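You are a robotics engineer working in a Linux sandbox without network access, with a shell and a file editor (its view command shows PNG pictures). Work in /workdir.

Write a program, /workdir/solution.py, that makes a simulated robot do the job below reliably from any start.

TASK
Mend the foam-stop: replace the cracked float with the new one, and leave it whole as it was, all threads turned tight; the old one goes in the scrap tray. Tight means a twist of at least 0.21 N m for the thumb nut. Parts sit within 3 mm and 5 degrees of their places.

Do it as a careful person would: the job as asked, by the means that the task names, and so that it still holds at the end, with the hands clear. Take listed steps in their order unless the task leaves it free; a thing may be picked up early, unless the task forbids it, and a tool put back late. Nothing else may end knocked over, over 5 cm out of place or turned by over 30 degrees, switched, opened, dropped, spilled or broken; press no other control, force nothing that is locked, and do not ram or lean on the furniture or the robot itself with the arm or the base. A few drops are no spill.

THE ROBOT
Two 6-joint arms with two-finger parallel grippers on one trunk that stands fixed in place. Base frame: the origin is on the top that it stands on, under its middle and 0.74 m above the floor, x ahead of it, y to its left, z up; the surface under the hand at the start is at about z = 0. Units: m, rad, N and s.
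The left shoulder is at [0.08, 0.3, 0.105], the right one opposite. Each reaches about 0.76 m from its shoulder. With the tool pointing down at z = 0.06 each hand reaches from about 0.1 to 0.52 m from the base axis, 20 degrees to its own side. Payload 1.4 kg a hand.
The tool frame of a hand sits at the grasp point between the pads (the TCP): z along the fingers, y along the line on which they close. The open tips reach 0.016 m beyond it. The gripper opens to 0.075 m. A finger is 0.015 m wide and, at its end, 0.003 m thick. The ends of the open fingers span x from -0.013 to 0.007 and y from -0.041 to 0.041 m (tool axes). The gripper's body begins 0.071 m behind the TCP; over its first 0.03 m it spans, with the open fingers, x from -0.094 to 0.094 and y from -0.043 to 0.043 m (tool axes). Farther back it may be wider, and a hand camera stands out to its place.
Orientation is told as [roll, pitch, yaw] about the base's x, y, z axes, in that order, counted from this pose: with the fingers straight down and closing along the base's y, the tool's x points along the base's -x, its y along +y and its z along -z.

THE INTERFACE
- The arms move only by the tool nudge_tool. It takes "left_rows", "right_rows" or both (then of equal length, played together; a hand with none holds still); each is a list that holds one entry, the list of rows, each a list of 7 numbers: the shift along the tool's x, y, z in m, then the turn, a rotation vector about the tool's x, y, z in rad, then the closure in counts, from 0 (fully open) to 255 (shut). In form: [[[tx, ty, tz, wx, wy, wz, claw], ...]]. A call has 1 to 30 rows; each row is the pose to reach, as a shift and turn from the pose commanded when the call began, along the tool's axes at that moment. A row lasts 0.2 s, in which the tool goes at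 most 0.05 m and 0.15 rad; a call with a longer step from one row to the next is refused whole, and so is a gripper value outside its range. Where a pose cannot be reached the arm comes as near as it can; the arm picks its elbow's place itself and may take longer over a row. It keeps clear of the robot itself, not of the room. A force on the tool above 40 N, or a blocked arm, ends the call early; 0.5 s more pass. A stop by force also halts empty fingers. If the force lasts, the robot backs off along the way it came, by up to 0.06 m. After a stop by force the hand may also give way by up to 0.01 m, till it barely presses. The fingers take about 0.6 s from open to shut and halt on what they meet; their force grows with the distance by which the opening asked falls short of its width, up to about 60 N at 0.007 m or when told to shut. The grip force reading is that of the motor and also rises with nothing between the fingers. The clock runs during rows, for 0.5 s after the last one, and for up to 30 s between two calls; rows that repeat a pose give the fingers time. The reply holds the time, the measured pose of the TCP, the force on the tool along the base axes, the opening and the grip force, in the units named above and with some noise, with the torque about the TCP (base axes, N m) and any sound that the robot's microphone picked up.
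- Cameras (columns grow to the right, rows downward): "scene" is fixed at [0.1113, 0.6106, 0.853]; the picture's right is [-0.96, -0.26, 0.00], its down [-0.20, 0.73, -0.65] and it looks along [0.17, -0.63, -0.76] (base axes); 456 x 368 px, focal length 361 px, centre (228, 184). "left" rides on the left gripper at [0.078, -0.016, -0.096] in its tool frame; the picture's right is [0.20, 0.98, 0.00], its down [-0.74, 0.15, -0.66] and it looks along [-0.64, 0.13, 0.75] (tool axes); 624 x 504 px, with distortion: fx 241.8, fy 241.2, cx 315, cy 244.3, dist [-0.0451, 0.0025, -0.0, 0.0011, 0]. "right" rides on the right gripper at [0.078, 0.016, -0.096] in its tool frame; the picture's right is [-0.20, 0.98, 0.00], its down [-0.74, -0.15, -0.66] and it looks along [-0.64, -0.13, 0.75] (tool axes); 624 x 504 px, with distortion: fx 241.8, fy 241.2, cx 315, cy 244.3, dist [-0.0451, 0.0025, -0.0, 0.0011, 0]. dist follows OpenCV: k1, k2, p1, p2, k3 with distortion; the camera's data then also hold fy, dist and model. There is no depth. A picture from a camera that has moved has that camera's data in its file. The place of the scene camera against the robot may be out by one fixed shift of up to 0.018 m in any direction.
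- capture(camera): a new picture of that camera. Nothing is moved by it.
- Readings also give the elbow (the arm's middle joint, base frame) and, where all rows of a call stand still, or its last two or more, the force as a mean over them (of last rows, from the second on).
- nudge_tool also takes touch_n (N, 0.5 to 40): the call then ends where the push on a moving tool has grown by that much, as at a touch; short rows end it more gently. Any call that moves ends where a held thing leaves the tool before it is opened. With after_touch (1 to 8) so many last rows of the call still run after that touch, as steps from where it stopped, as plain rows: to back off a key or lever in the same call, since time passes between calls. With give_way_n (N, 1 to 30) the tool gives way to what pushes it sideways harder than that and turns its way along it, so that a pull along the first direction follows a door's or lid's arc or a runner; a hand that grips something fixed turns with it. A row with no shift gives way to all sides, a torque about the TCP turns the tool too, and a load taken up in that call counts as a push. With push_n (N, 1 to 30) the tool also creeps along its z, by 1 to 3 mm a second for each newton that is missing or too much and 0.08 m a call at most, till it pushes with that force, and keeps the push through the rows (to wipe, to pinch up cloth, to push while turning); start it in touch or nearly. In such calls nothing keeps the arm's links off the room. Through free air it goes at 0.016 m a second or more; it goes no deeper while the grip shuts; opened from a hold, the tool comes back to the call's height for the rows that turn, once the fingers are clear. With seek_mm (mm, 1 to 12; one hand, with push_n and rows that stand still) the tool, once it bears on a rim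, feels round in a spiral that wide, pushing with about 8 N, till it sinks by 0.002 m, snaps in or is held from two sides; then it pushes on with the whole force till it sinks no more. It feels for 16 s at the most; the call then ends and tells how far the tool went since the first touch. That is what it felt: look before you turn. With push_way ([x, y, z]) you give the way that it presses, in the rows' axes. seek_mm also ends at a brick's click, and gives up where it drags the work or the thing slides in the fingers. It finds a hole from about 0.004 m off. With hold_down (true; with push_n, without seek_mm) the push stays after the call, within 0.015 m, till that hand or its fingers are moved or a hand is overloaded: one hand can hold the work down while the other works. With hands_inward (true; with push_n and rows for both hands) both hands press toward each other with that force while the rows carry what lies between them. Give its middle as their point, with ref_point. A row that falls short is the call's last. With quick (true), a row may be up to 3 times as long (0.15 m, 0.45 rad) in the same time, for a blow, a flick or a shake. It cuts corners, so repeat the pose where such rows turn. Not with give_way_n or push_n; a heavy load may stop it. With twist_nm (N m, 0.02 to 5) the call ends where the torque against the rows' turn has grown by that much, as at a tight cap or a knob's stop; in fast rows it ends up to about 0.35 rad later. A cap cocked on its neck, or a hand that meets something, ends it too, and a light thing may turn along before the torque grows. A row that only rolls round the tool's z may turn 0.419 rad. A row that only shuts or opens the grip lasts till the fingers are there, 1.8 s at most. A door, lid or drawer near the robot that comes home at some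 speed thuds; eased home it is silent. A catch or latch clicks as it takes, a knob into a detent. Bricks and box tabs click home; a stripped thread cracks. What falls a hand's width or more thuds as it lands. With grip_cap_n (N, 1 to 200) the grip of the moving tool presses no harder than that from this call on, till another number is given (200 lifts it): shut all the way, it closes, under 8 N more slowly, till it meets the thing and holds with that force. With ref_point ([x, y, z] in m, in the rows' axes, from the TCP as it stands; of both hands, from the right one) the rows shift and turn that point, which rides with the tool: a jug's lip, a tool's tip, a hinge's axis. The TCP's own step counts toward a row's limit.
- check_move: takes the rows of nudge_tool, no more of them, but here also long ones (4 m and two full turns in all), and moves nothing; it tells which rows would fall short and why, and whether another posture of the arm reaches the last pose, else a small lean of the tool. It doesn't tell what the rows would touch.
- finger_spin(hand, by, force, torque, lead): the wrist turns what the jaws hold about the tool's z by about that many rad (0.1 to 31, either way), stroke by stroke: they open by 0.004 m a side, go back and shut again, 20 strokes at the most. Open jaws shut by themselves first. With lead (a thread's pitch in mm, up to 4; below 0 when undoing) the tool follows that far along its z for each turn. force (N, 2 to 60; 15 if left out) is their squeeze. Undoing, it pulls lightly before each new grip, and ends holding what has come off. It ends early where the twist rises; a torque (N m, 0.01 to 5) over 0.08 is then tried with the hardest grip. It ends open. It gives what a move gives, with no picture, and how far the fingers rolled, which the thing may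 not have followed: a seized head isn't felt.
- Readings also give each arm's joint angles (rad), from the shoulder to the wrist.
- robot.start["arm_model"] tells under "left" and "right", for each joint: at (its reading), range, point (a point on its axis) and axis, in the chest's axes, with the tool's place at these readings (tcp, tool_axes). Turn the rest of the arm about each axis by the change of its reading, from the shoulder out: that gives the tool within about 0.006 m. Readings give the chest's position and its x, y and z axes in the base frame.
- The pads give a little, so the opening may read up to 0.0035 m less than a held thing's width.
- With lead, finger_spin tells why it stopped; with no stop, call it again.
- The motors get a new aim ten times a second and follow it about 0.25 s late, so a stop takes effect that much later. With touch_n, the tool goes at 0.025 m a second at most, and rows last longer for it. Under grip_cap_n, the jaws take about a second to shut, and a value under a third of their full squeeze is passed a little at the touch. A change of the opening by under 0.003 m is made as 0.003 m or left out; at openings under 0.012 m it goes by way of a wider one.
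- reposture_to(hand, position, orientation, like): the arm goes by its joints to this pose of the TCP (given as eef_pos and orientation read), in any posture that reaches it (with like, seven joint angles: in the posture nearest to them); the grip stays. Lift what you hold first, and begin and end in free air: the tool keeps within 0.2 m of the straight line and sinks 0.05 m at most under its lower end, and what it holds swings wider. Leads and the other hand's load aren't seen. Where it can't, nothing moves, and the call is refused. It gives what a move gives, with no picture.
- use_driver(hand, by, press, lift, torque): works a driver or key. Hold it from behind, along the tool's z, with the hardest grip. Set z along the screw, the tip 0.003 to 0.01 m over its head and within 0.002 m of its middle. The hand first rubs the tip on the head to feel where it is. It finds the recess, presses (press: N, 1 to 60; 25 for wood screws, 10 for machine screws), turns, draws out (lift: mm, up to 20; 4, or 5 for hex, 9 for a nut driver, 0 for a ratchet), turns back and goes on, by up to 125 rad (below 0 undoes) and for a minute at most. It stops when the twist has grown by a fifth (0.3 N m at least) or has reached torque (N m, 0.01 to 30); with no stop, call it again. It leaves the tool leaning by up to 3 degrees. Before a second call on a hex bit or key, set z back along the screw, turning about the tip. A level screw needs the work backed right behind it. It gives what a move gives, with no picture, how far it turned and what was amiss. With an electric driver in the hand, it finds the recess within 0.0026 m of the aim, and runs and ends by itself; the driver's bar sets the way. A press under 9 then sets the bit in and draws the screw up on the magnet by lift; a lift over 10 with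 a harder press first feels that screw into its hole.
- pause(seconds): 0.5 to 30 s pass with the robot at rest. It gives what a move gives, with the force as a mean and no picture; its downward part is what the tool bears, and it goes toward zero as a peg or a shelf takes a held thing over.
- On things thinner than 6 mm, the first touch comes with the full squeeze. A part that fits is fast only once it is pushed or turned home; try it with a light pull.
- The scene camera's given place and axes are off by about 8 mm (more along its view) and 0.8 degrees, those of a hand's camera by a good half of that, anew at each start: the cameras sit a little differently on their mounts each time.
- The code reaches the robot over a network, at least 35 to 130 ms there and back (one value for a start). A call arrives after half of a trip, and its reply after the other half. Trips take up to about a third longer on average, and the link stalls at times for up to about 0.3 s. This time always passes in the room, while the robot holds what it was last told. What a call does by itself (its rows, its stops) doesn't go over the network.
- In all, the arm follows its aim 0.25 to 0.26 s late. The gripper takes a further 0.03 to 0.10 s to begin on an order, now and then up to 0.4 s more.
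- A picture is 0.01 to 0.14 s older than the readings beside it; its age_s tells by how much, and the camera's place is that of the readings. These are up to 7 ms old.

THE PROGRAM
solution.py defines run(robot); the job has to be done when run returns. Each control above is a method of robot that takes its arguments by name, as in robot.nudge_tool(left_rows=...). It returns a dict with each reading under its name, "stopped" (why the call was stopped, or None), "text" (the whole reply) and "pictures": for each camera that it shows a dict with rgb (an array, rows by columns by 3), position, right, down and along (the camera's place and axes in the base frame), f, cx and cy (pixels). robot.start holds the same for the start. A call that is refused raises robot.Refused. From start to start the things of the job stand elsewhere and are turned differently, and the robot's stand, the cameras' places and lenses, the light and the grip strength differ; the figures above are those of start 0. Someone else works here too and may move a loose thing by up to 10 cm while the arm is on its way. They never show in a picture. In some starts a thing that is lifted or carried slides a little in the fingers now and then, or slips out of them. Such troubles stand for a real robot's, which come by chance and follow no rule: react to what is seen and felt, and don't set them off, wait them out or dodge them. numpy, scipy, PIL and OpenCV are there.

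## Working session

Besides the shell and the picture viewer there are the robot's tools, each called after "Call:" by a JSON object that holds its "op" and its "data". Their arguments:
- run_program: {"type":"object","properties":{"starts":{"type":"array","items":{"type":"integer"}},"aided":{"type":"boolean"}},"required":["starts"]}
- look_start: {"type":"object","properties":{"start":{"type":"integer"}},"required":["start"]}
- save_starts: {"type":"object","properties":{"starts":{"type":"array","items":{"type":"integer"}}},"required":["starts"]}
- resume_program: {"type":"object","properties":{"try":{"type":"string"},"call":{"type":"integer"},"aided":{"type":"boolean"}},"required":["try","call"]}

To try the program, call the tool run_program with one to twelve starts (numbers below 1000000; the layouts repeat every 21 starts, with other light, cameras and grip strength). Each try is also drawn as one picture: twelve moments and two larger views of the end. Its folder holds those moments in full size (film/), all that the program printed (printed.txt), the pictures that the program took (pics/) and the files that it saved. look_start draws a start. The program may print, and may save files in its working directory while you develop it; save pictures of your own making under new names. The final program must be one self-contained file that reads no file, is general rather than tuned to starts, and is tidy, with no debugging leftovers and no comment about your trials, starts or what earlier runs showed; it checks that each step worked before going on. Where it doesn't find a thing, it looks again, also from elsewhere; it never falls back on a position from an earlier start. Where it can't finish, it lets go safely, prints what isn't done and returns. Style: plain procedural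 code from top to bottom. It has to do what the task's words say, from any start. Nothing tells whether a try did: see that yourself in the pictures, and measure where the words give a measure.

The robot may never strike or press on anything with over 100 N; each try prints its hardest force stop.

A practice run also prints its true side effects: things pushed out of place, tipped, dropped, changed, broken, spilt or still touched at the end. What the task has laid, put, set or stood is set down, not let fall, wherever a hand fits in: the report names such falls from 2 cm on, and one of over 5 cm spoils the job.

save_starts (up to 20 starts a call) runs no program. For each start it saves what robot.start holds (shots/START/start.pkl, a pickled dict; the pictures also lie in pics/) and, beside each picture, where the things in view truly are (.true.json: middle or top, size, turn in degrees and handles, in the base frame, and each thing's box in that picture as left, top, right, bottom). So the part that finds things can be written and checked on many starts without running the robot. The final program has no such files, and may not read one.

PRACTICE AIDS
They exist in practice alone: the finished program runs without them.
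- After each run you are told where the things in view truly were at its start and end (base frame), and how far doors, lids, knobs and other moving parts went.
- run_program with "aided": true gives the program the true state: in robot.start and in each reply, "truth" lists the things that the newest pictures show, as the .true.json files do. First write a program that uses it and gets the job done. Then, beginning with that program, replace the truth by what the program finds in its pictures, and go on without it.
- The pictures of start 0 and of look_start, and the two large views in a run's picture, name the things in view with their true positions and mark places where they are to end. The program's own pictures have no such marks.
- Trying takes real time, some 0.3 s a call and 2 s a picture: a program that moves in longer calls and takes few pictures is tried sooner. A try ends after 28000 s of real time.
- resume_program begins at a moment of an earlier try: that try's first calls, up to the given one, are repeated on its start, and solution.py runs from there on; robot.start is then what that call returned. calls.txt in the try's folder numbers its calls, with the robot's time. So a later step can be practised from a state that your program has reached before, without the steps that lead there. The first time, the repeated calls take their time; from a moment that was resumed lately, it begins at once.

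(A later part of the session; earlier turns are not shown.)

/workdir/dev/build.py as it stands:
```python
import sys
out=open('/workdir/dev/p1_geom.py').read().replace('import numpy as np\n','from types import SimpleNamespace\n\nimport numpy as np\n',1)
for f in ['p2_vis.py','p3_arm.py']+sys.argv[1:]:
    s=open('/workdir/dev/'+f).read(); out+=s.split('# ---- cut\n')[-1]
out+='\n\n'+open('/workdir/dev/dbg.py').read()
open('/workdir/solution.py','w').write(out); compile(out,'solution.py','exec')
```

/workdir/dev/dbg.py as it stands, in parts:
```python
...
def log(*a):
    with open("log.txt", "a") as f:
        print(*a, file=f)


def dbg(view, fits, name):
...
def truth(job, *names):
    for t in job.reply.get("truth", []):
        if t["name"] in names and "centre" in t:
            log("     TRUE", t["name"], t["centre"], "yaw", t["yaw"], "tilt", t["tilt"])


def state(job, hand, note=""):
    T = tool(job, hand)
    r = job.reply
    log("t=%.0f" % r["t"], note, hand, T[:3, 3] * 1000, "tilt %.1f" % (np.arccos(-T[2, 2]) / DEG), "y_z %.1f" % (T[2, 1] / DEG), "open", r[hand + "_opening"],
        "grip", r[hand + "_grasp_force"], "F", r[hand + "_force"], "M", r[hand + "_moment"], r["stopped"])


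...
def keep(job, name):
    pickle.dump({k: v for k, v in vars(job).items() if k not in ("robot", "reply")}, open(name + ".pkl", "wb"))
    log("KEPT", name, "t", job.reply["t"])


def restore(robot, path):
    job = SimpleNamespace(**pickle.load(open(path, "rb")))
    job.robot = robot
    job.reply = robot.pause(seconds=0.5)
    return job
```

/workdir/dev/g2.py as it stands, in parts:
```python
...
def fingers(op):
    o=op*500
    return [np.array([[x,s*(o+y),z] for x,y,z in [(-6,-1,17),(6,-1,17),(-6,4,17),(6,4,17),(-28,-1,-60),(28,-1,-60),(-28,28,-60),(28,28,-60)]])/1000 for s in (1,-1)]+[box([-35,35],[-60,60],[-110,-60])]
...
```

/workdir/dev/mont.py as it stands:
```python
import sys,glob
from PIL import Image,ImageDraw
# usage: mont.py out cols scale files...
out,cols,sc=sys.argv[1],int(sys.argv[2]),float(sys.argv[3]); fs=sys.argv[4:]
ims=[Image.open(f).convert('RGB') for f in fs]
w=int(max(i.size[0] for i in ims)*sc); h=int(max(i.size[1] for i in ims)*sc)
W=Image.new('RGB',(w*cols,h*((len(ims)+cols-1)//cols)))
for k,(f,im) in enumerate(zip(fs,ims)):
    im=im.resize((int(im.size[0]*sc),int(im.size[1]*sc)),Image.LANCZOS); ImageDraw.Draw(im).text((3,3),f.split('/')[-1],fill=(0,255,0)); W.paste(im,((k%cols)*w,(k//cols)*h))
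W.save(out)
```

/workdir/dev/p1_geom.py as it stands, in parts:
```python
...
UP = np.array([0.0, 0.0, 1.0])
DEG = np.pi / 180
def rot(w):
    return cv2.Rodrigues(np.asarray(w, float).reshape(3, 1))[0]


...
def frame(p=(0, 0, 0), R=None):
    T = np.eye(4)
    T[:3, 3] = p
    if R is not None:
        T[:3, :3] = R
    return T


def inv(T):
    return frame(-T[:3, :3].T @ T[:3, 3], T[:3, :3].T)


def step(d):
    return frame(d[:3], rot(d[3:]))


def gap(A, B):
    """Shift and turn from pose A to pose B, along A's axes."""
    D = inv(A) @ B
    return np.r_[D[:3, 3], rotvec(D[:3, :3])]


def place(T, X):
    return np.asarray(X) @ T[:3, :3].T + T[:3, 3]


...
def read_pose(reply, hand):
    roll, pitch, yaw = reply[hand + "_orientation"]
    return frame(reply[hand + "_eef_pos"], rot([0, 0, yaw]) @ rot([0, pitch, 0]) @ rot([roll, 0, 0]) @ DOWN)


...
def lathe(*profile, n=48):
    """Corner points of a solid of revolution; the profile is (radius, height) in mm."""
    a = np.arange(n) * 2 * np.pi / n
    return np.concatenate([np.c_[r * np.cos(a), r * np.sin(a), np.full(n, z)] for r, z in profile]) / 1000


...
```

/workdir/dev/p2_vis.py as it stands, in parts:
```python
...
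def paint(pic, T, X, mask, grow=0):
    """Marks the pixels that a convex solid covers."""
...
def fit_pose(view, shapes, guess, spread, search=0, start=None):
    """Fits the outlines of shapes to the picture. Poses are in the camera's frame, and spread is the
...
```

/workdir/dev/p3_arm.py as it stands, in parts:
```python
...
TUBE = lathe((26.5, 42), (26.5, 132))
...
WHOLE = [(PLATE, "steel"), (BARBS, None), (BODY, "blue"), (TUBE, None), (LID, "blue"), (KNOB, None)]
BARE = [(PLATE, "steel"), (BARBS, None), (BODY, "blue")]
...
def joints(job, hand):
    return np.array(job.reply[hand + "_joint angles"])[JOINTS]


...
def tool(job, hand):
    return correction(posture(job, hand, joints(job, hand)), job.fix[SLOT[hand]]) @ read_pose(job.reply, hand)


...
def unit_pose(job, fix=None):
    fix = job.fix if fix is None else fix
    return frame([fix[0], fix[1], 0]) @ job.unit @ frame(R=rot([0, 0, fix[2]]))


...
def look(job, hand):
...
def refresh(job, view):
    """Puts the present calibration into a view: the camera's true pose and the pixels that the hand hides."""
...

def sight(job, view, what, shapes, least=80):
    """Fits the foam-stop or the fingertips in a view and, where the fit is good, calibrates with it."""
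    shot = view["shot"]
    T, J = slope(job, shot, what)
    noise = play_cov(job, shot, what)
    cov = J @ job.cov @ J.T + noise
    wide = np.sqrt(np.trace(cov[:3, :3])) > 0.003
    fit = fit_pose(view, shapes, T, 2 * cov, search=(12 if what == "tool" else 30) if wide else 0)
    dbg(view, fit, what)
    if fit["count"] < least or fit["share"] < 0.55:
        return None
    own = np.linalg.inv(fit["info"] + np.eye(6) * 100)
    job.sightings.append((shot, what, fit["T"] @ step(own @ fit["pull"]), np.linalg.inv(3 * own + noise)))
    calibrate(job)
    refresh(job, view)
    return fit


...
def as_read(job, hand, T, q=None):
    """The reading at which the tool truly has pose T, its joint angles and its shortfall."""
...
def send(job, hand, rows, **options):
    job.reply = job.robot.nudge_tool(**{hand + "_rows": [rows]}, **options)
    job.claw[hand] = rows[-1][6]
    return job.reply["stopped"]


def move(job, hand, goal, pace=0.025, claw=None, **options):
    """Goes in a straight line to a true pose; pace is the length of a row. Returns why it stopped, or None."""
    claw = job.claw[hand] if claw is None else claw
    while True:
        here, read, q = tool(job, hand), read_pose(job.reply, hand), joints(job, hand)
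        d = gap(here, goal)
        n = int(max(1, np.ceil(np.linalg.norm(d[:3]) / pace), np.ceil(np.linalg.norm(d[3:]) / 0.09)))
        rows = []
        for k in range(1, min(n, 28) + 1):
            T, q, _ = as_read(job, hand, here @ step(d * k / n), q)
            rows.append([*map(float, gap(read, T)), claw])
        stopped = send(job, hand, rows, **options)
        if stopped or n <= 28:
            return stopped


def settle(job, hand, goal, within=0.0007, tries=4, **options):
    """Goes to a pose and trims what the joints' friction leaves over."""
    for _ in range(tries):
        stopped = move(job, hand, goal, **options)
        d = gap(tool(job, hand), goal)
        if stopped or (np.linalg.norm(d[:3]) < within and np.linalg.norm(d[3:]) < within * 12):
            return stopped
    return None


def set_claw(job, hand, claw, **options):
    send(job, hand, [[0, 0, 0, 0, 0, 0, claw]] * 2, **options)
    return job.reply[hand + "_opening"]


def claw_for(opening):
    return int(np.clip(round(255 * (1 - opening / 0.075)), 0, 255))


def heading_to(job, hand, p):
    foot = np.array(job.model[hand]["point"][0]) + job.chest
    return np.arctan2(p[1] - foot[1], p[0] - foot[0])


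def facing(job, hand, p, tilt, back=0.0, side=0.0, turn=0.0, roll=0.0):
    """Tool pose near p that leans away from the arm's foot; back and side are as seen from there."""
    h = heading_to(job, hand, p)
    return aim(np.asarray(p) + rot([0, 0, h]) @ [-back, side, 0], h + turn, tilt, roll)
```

View /tmp/m.png

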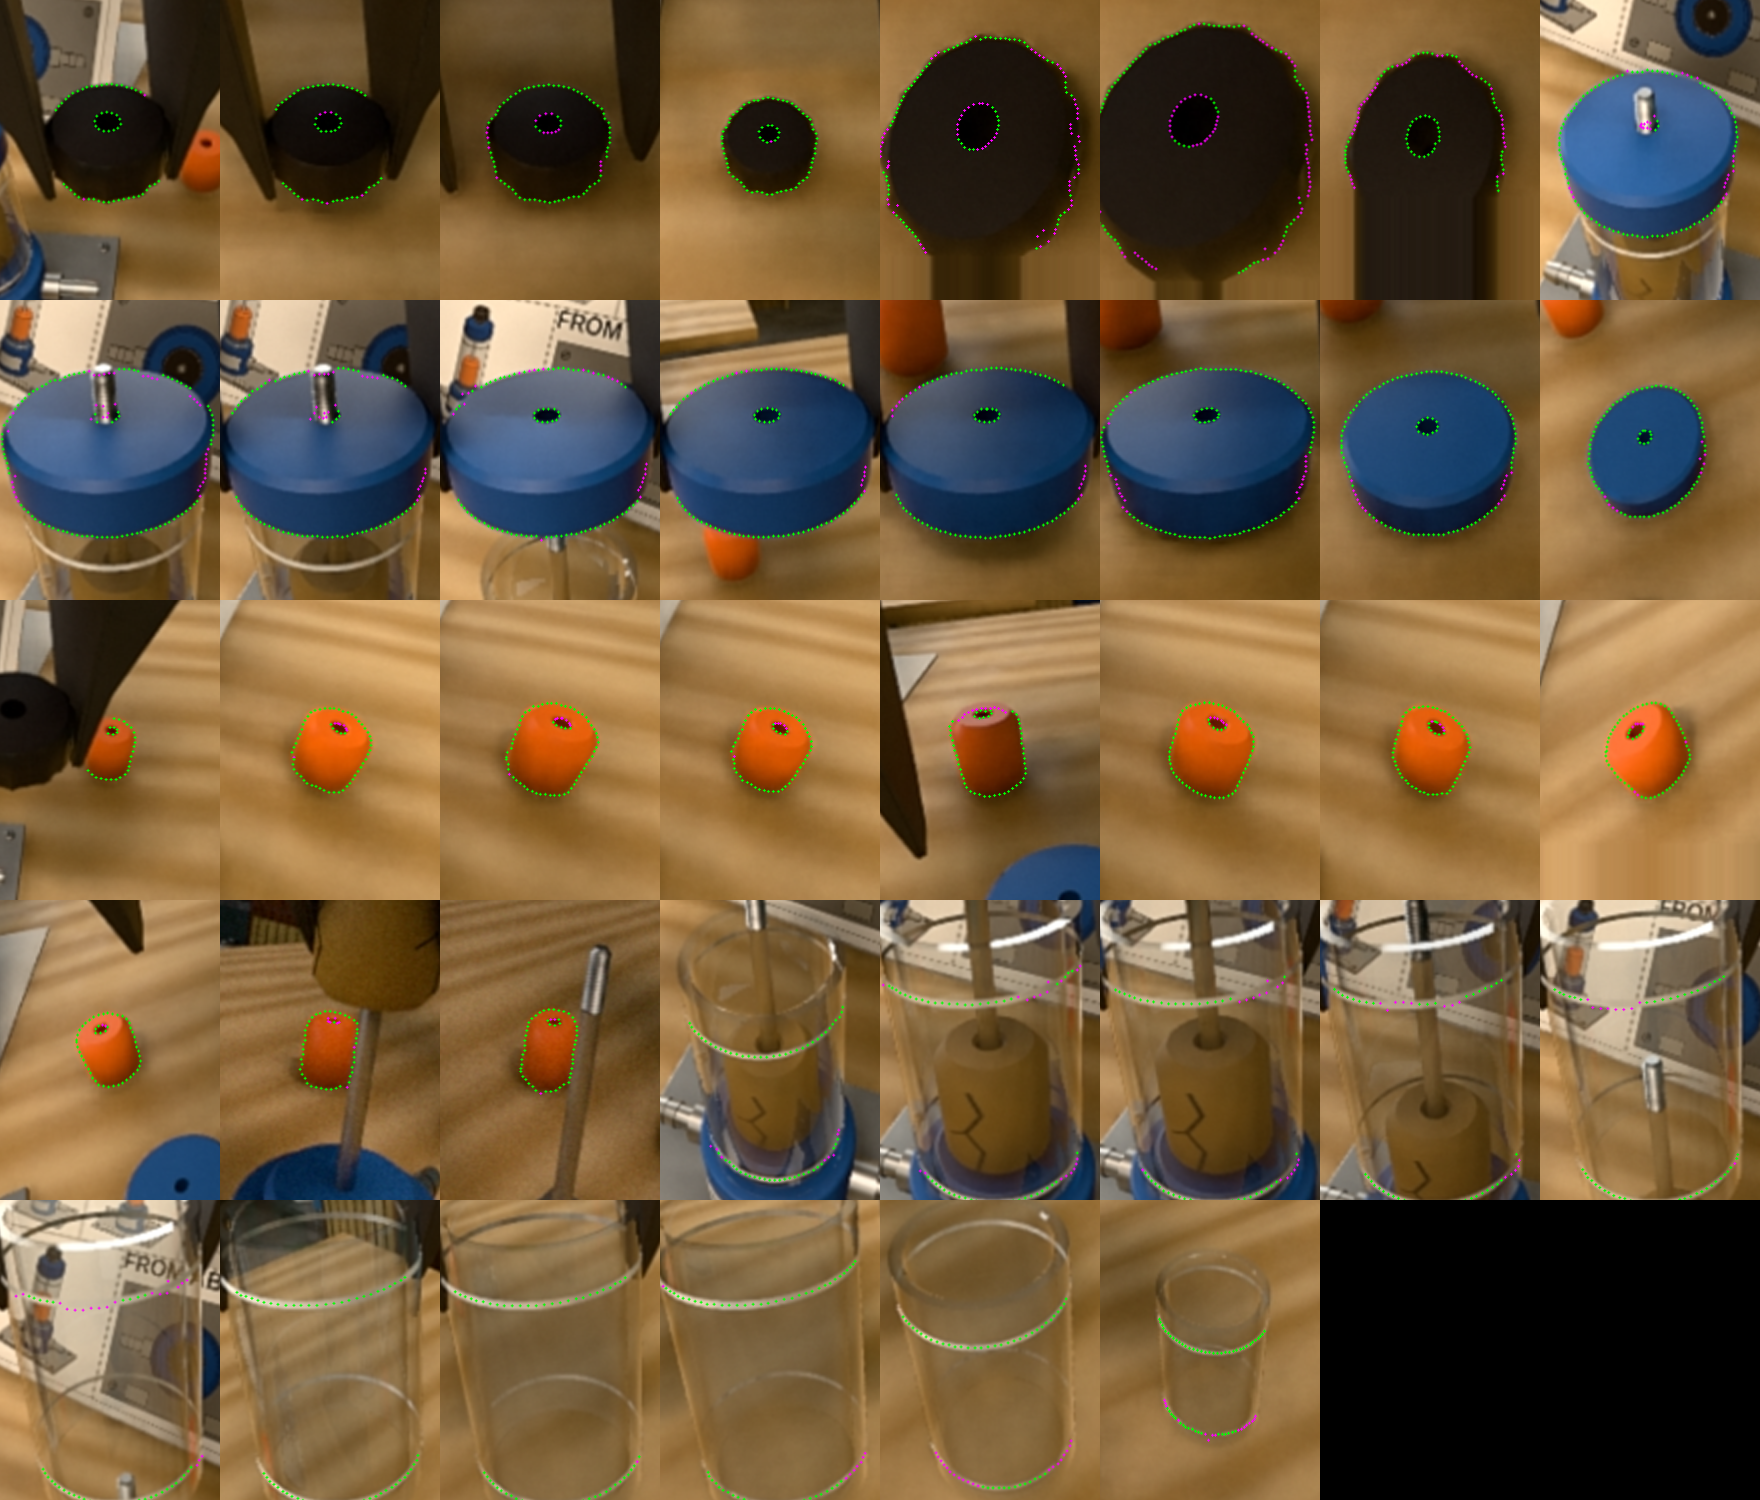

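```bash
cd /workdir
python3 - <<'EOF'
import json,glob,cv2,numpy as np
ims=[]
for s in range(20):
    T={}
    for f in glob.glob(f'shots/{s}/**/*.true.json',recursive=True):
        d=json.load(open(f)); d=d if isinstance(d,list) else d.get('things',d)
        for t in d:
            if 'centre' in t: T[t['name']]=t
    im=np.full((330,420,3),235,np.uint8)
    P=lambda x,y:(int(210-y*340),int(300-x*340))
    for y in(.3,-.3): cv2.circle(im,P(.08,y),14,(0,0,0),2); cv2.circle(im,P(.08,y),int(.2*340),(180,180,180),1); cv2.circle(im,P(.08,y),int(.3*340),(180,180,180),1)
    for n,t in T.items():
        c=t['centre']; a=np.radians(t['yaw']); R=np.array([[np.cos(a),-np.sin(a)],[np.sin(a),np.cos(a)]])
        if n in('leaflet','scrap tray'):
            pts=[c[:2]+R@(np.array(t['size'][:2])*k/2) for k in([1,1],[1,-1],[-1,-1],[-1,1])]
            cv2.polylines(im,[np.array([P(*p) for p in pts])],True,(0,0,200) if 'tray' in n else (0,120,0),2)
        else: cv2.circle(im,P(*c[:2]),int(t['size'][0]*170),(0,120,255) if n=='new float' else (200,80,0),-1 if n=='new float' else 1)
        if n=='thumb nut': cv2.rectangle(im,P(c[0]-.05,c[1]-.07),P(c[0]+.05,c[1]+.07),(90,90,90),1)
    cv2.putText(im,str(s),(5,20),0,.7,(0,0,0),2); cv2.rectangle(im,(0,0),(419,329),(0,0,0),1); ims.append(im)
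    if s==0: print(list(T))
cv2.imwrite('/tmp/m.png',np.vstack([np.hstack(ims[i:i+4]) for i in range(0,20,4)]))
EOF
python3 dev/mont.py /tmp/s.png 5 0.8 $(for s in $(seq 0 19); do ls shots/$s/pics/*scene.png; done)
```

```text
['new float', 'clear chamber', 'chamber cover', 'thumb nut', 'cracked float', 'scrap tray', 'cup of pale blue paint', 'leaflet']
```

View /tmp/m.png

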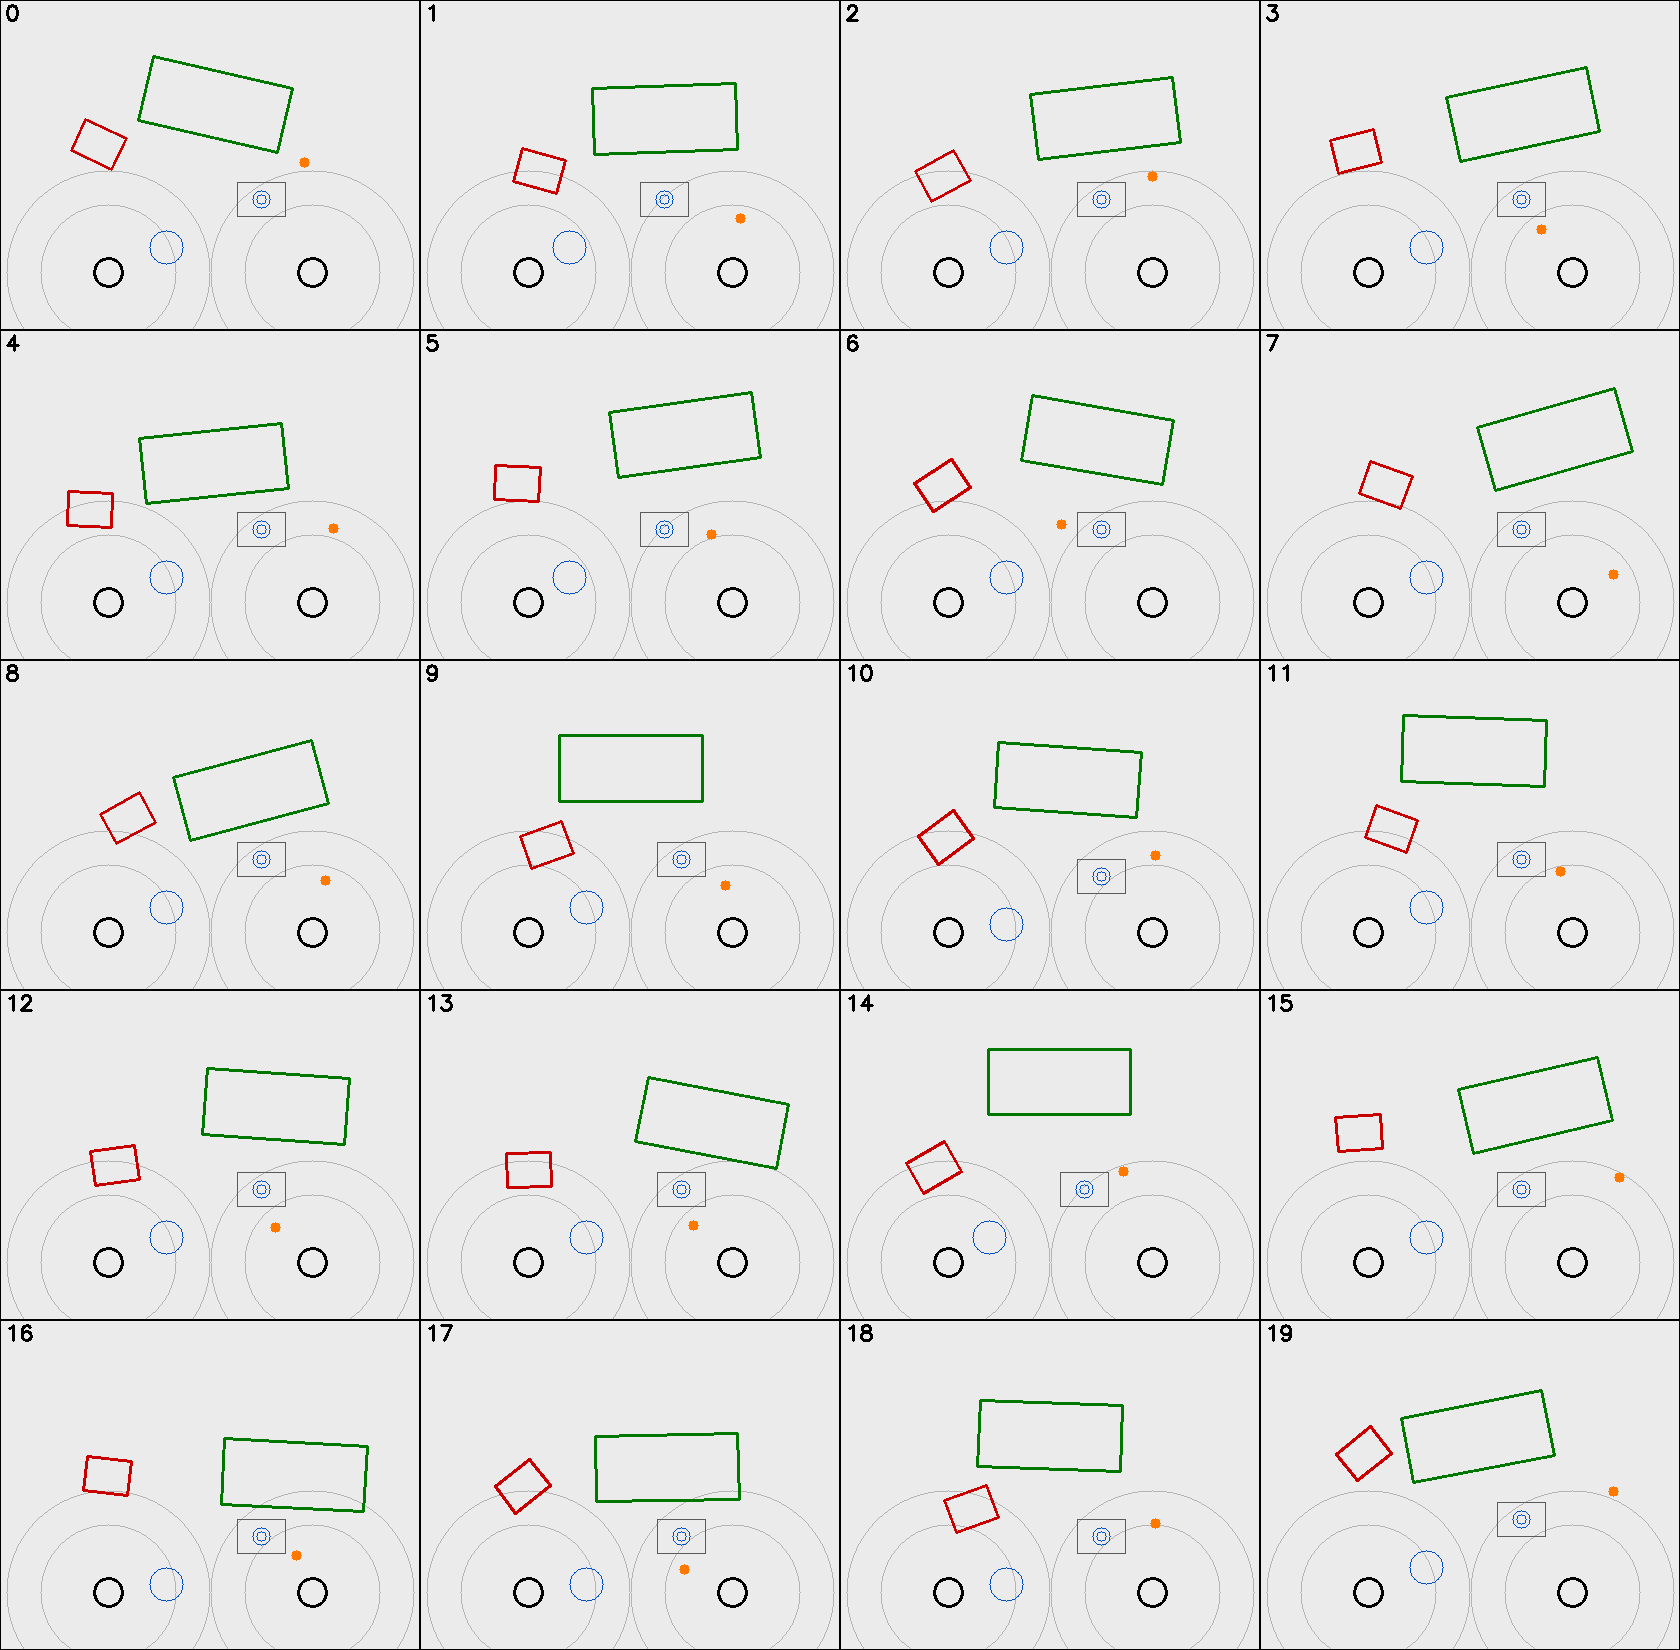

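View /tmp/s.png

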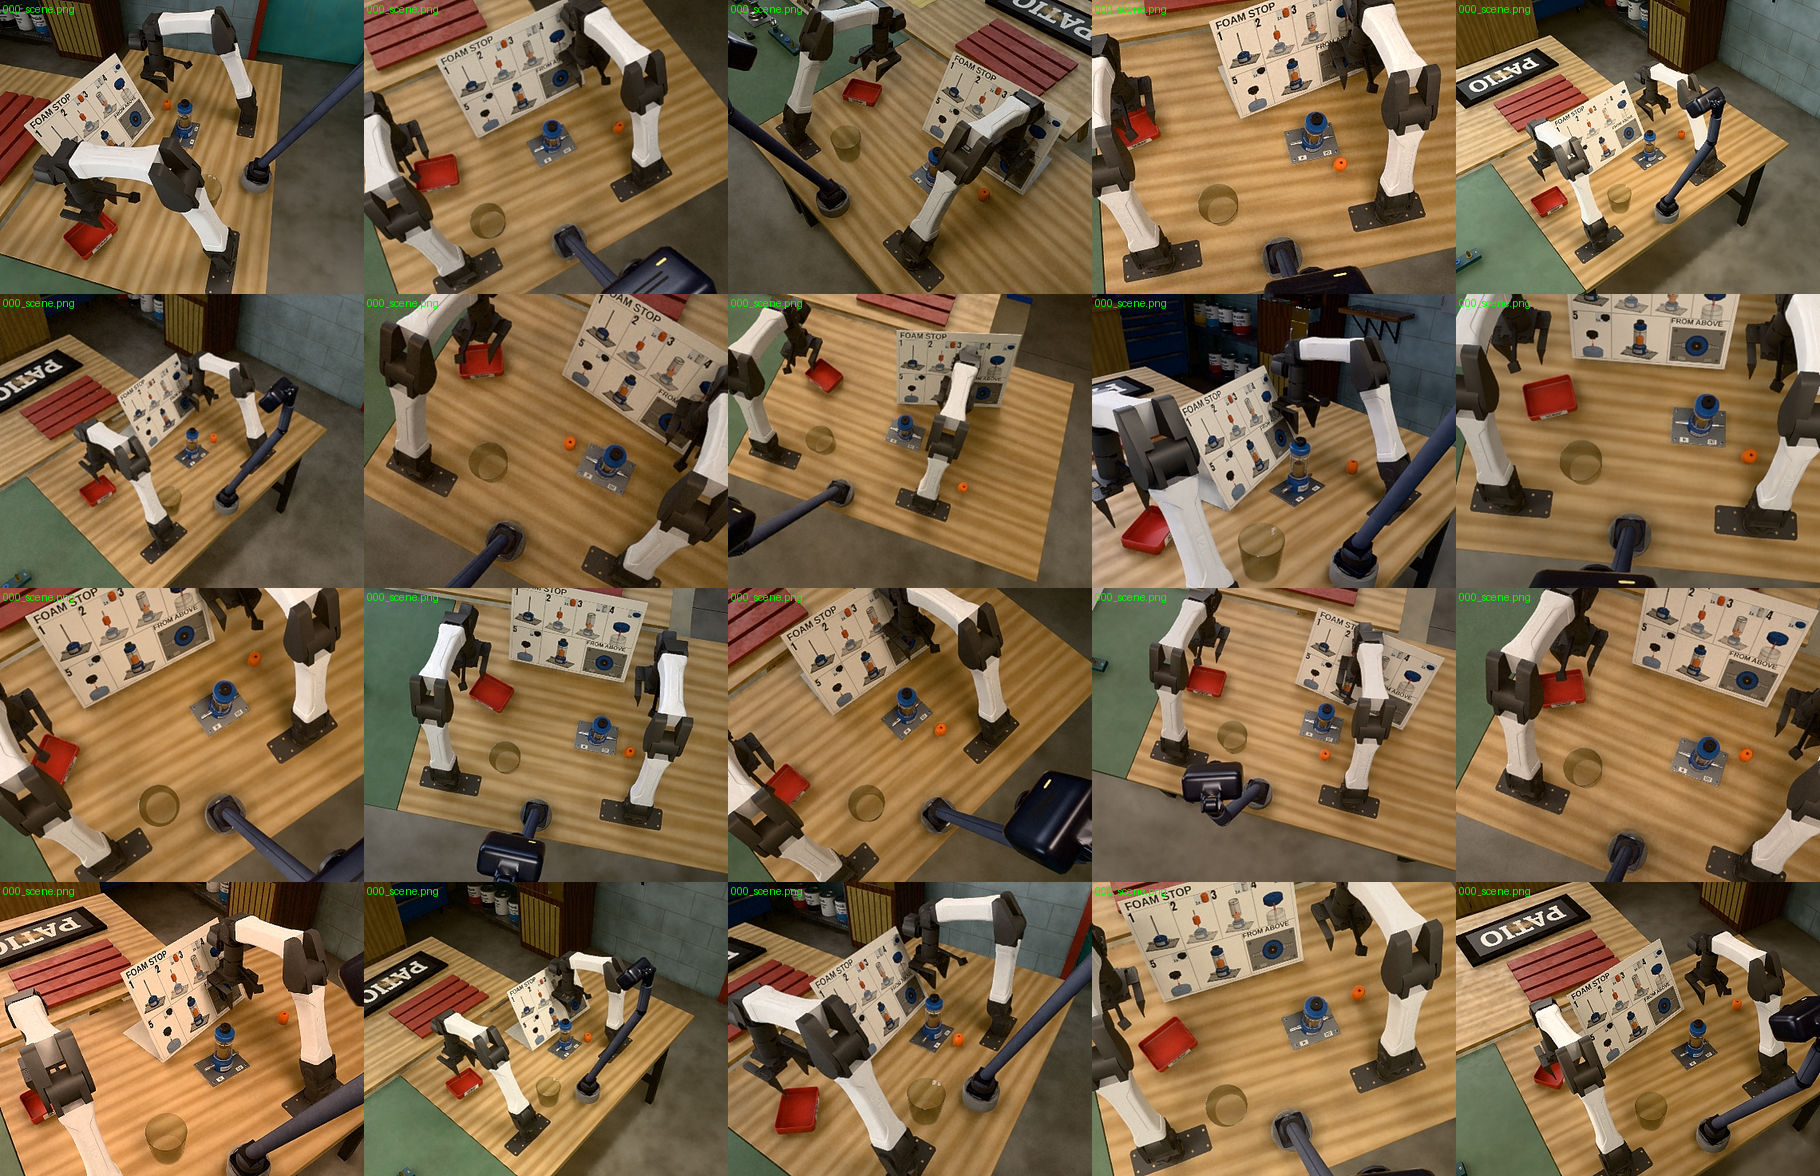

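```bash
cd /workdir/dev; python3 - <<'EOF'
s=open('p3_arm.py').read()
a=s.index('def move('); b=s.index('def settle(')
s=s[:a]+'''def swung(job, hand, angle):
    """A turn about the upright through the arm's foot."""
    foot, R = foot_of(job, hand), rot([0, 0, angle])
    return frame(foot - R @ foot, R)


def move(job, hand, goal, pace=0.03, claw=None, **options):
    """Goes to a true pose, swinging round the arm's foot; pace is the length of a row. Returns why it stopped."""
    claw = job.claw[hand] if claw is None else claw
    while True:
        here, read, q = tool(job, hand), read_pose(job.reply, hand), joints(job, hand)
        swing = heading_to(job, hand, goal[:3, 3]) - heading_to(job, hand, here[:3, 3])
        d, whole = gap(here, swung(job, hand, -swing) @ goal), gap(here, goal)
        length = max(np.linalg.norm(whole[:3]), abs(swing) * np.linalg.norm((here[:3, 3] - foot_of(job, hand))[:2]))
        n = int(np.ceil(max(1, length / pace, (np.linalg.norm(d[3:]) + abs(swing)) / 0.12)))
        rows = []
        for k in range(1, min(n, 28) + 1):
            T, q, _ = as_read(job, hand, swung(job, hand, swing * k / n) @ here @ step(d * k / n), q)
            rows.append([*map(float, gap(read, T)), claw])
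        stopped = send(job, hand, rows, **options)
        if stopped or n <= 28:
            return stopped


'''+s[b:]
s=s.replace('''def heading_to(job, hand, p):
    foot = np.array(job.model[hand]["point"][0]) + job.chest
''','''def foot_of(job, hand):
    return (np.array(job.model[hand]["point"][0]) + job.chest) * [1, 1, 0]


def heading_to(job, hand, p):
    foot = foot_of(job, hand)
''')
s=s.replace('''def sight(job, view, what, shapes, least=80):''','''def sight(job, view, what, shapes, least=80, start=None):''')
s=s.replace('''search=(12 if what == "tool" else 30) if wide else 0)''','''search=(12 if what == "tool" else 20) if wide else 0, start=start)''')
s=s.replace('''    send(job, hand, [[0, 0, 0, 0, 0, 0, claw]] * 2, **options)''','''    send(job, hand, [[0, 0, 0, 0, 0, 0, claw]], **options)''')
open('p3_arm.py','w').write(s)
EOF
cat > p4_parts.py <<'EOF'
from p3_arm import *
# ---- cut

ROD_TOP = 0.162
PAD = np.array([0.0, 0.0, 0.005])


def new_parts():
    """The loose parts, each with its origin under its middle. seat is its height on the foam-stop, grip the
    height on it at which the pads take it, tilt the lean of the hand and width the opening that holds it."""
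    def part(name, shapes, radius, height, seat, grip, tilt, width):
        return SimpleNamespace(name=name, shapes=shapes, radius=radius, height=height, seat=seat, grip=grip,
                               tilt=tilt * DEG, width=width, at=None, body=lathe((radius * 1000, 0), (radius * 1000, height * 1000)))
    barrel = lathe((12.5, 0), (16.5, 5), (16.5, 35), (12.5, 40))
    return [part("thumb nut", [(lathe((15.6, 8), (15.6, 19), (15, 20)), "dark"), (lathe((3.3, 20)), "bore")],
                 0.016, 0.020, 0.148, 0.0155, 9, 0.031),
            part("cover", [(lathe((28, 7), (28, 21), (25.8, 23)), "blue"), (lathe((3.5, 23)), "bore")],
                 0.028, 0.023, 0.125, 0.0165, 15, 0.0552),
            part("chamber", [(lathe((26.7, 12), n=96), "white"), (lathe((26.7, 78), n=96), "white")],
                 0.0265, 0.090, 0.042, 0.075, 25, 0.0518),
            part("old float", [(barrel, "ochre")], 0.0165, 0.040, 0.050, 0.029, 45, 0.0325),
            part("new float", [(barrel, "orange"), (lathe((4.5, 40)), "bore")], 0.0165, 0.040, 0.050, 0.031, 30, 0.0325)]


def grip_pose(job, hand, part, base, tilt, turn=0.0):
    """Tool pose that takes an upright part whose underside is at base."""
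    return facing(job, hand, np.asarray(base) + part.grip * UP, tilt, turn=turn) @ frame(-PAD)


def upright(job, hand, p, turn=0.0):
    """Pose of an upright part at p, with its x along the hand's heading."""
    return frame(p, rot([0, 0, heading_to(job, hand, p) + turn]))


def fit_standing(job, view, part, p, doubt, search):
    """Where a part stands that is expected at p, or None."""
    spread = [doubt, doubt, 0.001, 0.01, 0.01, 1e-4]
    fit = fit_pose(view, part.shapes, inv(view["camera"]) @ frame(p), spread, search)
    dbg(view, fit, part.name)
    return (view["camera"] @ fit["T"])[:3, 3] if fit["share"] > 0.55 and fit["count"] >= 25 else None


def see_held(job, hand, view):
    """Fits the held part in the hand's picture and notes how it lies in the fingers."""
    part, G = job.held[hand]
    fit = fit_pose(view, part.shapes, view["tool"] @ G, [0.002, 0.0005, 0.002, 0.01, 0.04, 1e-4], 8)
    dbg(view, fit, "held " + part.name)
    if fit["share"] < 0.55 or fit["count"] < 25:
        return False
    log("     in hand shift", gap(G, inv(view["tool"]) @ fit["T"]) * [1e3, 1e3, 1e3, 57.3, 57.3, 57.3])
    job.held[hand] = (part, inv(view["tool"]) @ fit["T"])
    return True


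def see_rod(job, hand, view, shapes):
    """The foam-stop's pose as this very picture shows it."""
    if job.held[hand]:
        part, G = job.held[hand]
        paint(view["pic"], view["tool"] @ G, part.body, view["hidden"], 4)
    fit = sight(job, view, "unit", shapes, least=60)
    refresh(job, view)
    return view["camera"] @ fit["T"] if fit else unit_pose(job)
EOF
cat > e3.py <<'EOF'

def held_pose(job,h): return tool(job,h)@job.held[h][1]
def carrying(job,h,P): return P@inv(job.held[h][1])
def tr(job,name):
    truth(job,{'cover':'chamber cover','chamber':'clear chamber'}.get(name,name))
def fetch(job,h,part):
    G=grip_pose(job,h,part,part.at,part.tilt); T=tool(job,h)
    move(job,h,frame([0,0,min(T[2,3],.2)-G[2,3]])@G,claw=0)
    move(job,h,frame([0,0,.04])@G)
    v=look(job,h); p=fit_standing(job,v,part,part.at,.005,16); log(part.name,'seen at',p*1000); tr(job,part.name)
    G=grip_pose(job,h,part,p,part.tilt)
    move(job,h,frame([0,0,.006])@G,pace=.012); settle(job,h,G,within=.001,tries=3); state(job,h,'at part')
    set_claw(job,h,255,grip_cap_n=25); state(job,h,'shut')
    T=tool(job,h); P=inv(T)@upright(job,h,p); P[1,3]=0; job.held[h]=(part,P)
    see_held(job,h,look(job,h)); tr(job,part.name)
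    move(job,h,frame([0,0,.175])@T); state(job,h,'lifted')
def put_on(job,h,part,shapes,mouth,rest):
    F=unit_pose(job)[:3,3]
    move(job,h,carrying(job,h,upright(job,h,F+[0,0,ROD_TOP+.014])))
    if mouth<.1: move(job,h,carrying(job,h,upright(job,h,F+[0,0,.1])),pace=.015)
    else: move(job,h,carrying(job,h,upright(job,h,F+[0,0,ROD_TOP+.009])))
    v=look(job,h); U=see_rod(job,h,v,shapes); see_held(job,h,v); log('  rod',place(U,[0,0,mouth])*1000,'F',F*1000,'part',held_pose(job,h)[:3,3]*1000); tr(job,part.name)
    for z in ([mouth+.02,mouth+.008] if mouth<.1 else [])+[mouth+.005,mouth+.002,mouth-.002,mouth-.006]+([rest+.01] if mouth-rest>.03 else [])+[rest-.002]:
        P=upright(job,h,place(U,[0,0,z])); far=np.linalg.norm(held_pose(job,h)[:3,3]-P[:3,3])>.02
        move(job,h,carrying(job,h,P),pace=.005 if far else .002,touch_n=6); state(job,h,'z %.3f'%z); log('     off',(held_pose(job,h)[:3,3]-P[:3,3])*1000); tr(job,part.name)
    look(job,h)
    set_claw(job,h,claw_for(part.width+.018)); tr(job,part.name); job.held[h]=None
    if part.name!='thumb nut':
        T=tool(job,h); move(job,h,frame([0,0,.195-T[2,3]])@T,pace=.015); tr(job,part.name)
def run(robot):
    job=restore(robot,'/workdir/runs/007_start0/apart.pkl'); h='right'; job.held={'left':None,'right':None}
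    nut,cover,chamber,old,new=job.parts=new_parts()
    for part,p in ((nut,(.221,-.271)),(cover,(.295,-.299)),(chamber,(.284,-.407)),(new,(.405,-.279))): part.at=np.r_[p,0]
    for part,shapes,mouth,rest in ((new,BARE,ROD_TOP,.05),(chamber,BARE,.05,.042),(cover,BARE+[(TUBE,None)],ROD_TOP,.125),(nut,WHOLE[:-1],ROD_TOP,.154)):
        fetch(job,h,part); put_on(job,h,part,shapes,mouth,rest); keep(job,part.name.split()[-1])
EOF
python3 build.py p4_parts.py e3.py
```

```text
(no output)
```

Call:
{"op": "resume_program", "data": {"try": "007_start0", "call": 201, "aided": true}}

```text
start 0: the program ran to its end; ended at 357 s after 82 calls; force stops 0; side effects: none; picture: runs/008_start0/film.png
truly, at the start (base frame, m): new float middle [0.405, -0.279, 0.02], turned 111.0 degrees; clear chamber middle [0.295, -0.152, 0.087], turned -90.0 degrees; chamber cover middle [0.295, -0.152, 0.136], turned -90.0 degrees; thumb nut middle [0.295, -0.152, 0.158], turned -90.0 degrees; cracked float middle [0.295, -0.152, 0.07], turned -90.0 degrees; scrap tray top [0.457, 0.327, 0.004], turned -115.0 degrees; scrap tray middle [0.457, 0.327, 0.015], turned -115.0 degrees; cup of pale blue paint middle [0.155, 0.128, 0.045], turned -78.0 degrees; leaflet middle [0.575, -0.016, 0.133], turned -103.0 degrees
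truly, at the end (base frame, m): new float middle [0.295, -0.152, 0.07], turned 139.0 degrees; clear chamber middle [0.295, -0.152, 0.087], turned -90.0 degrees; chamber cover middle [0.295, -0.152, 0.137], turned -90.0 degrees; thumb nut middle [0.221, -0.271, 0.01], turned -137.0 degrees; cracked float middle [0.46, 0.333, 0.024], turned -23.0 degrees; scrap tray top [0.457, 0.327, 0.004], turned -115.0 degrees; scrap tray middle [0.457, 0.327, 0.015], turned -115.0 degrees; leaflet middle [0.575, -0.016, 0.133], turned -103.0 degrees; cup of pale blue paint middle [0.155, 0.128, 0.045], turned -78.0 degrees
```

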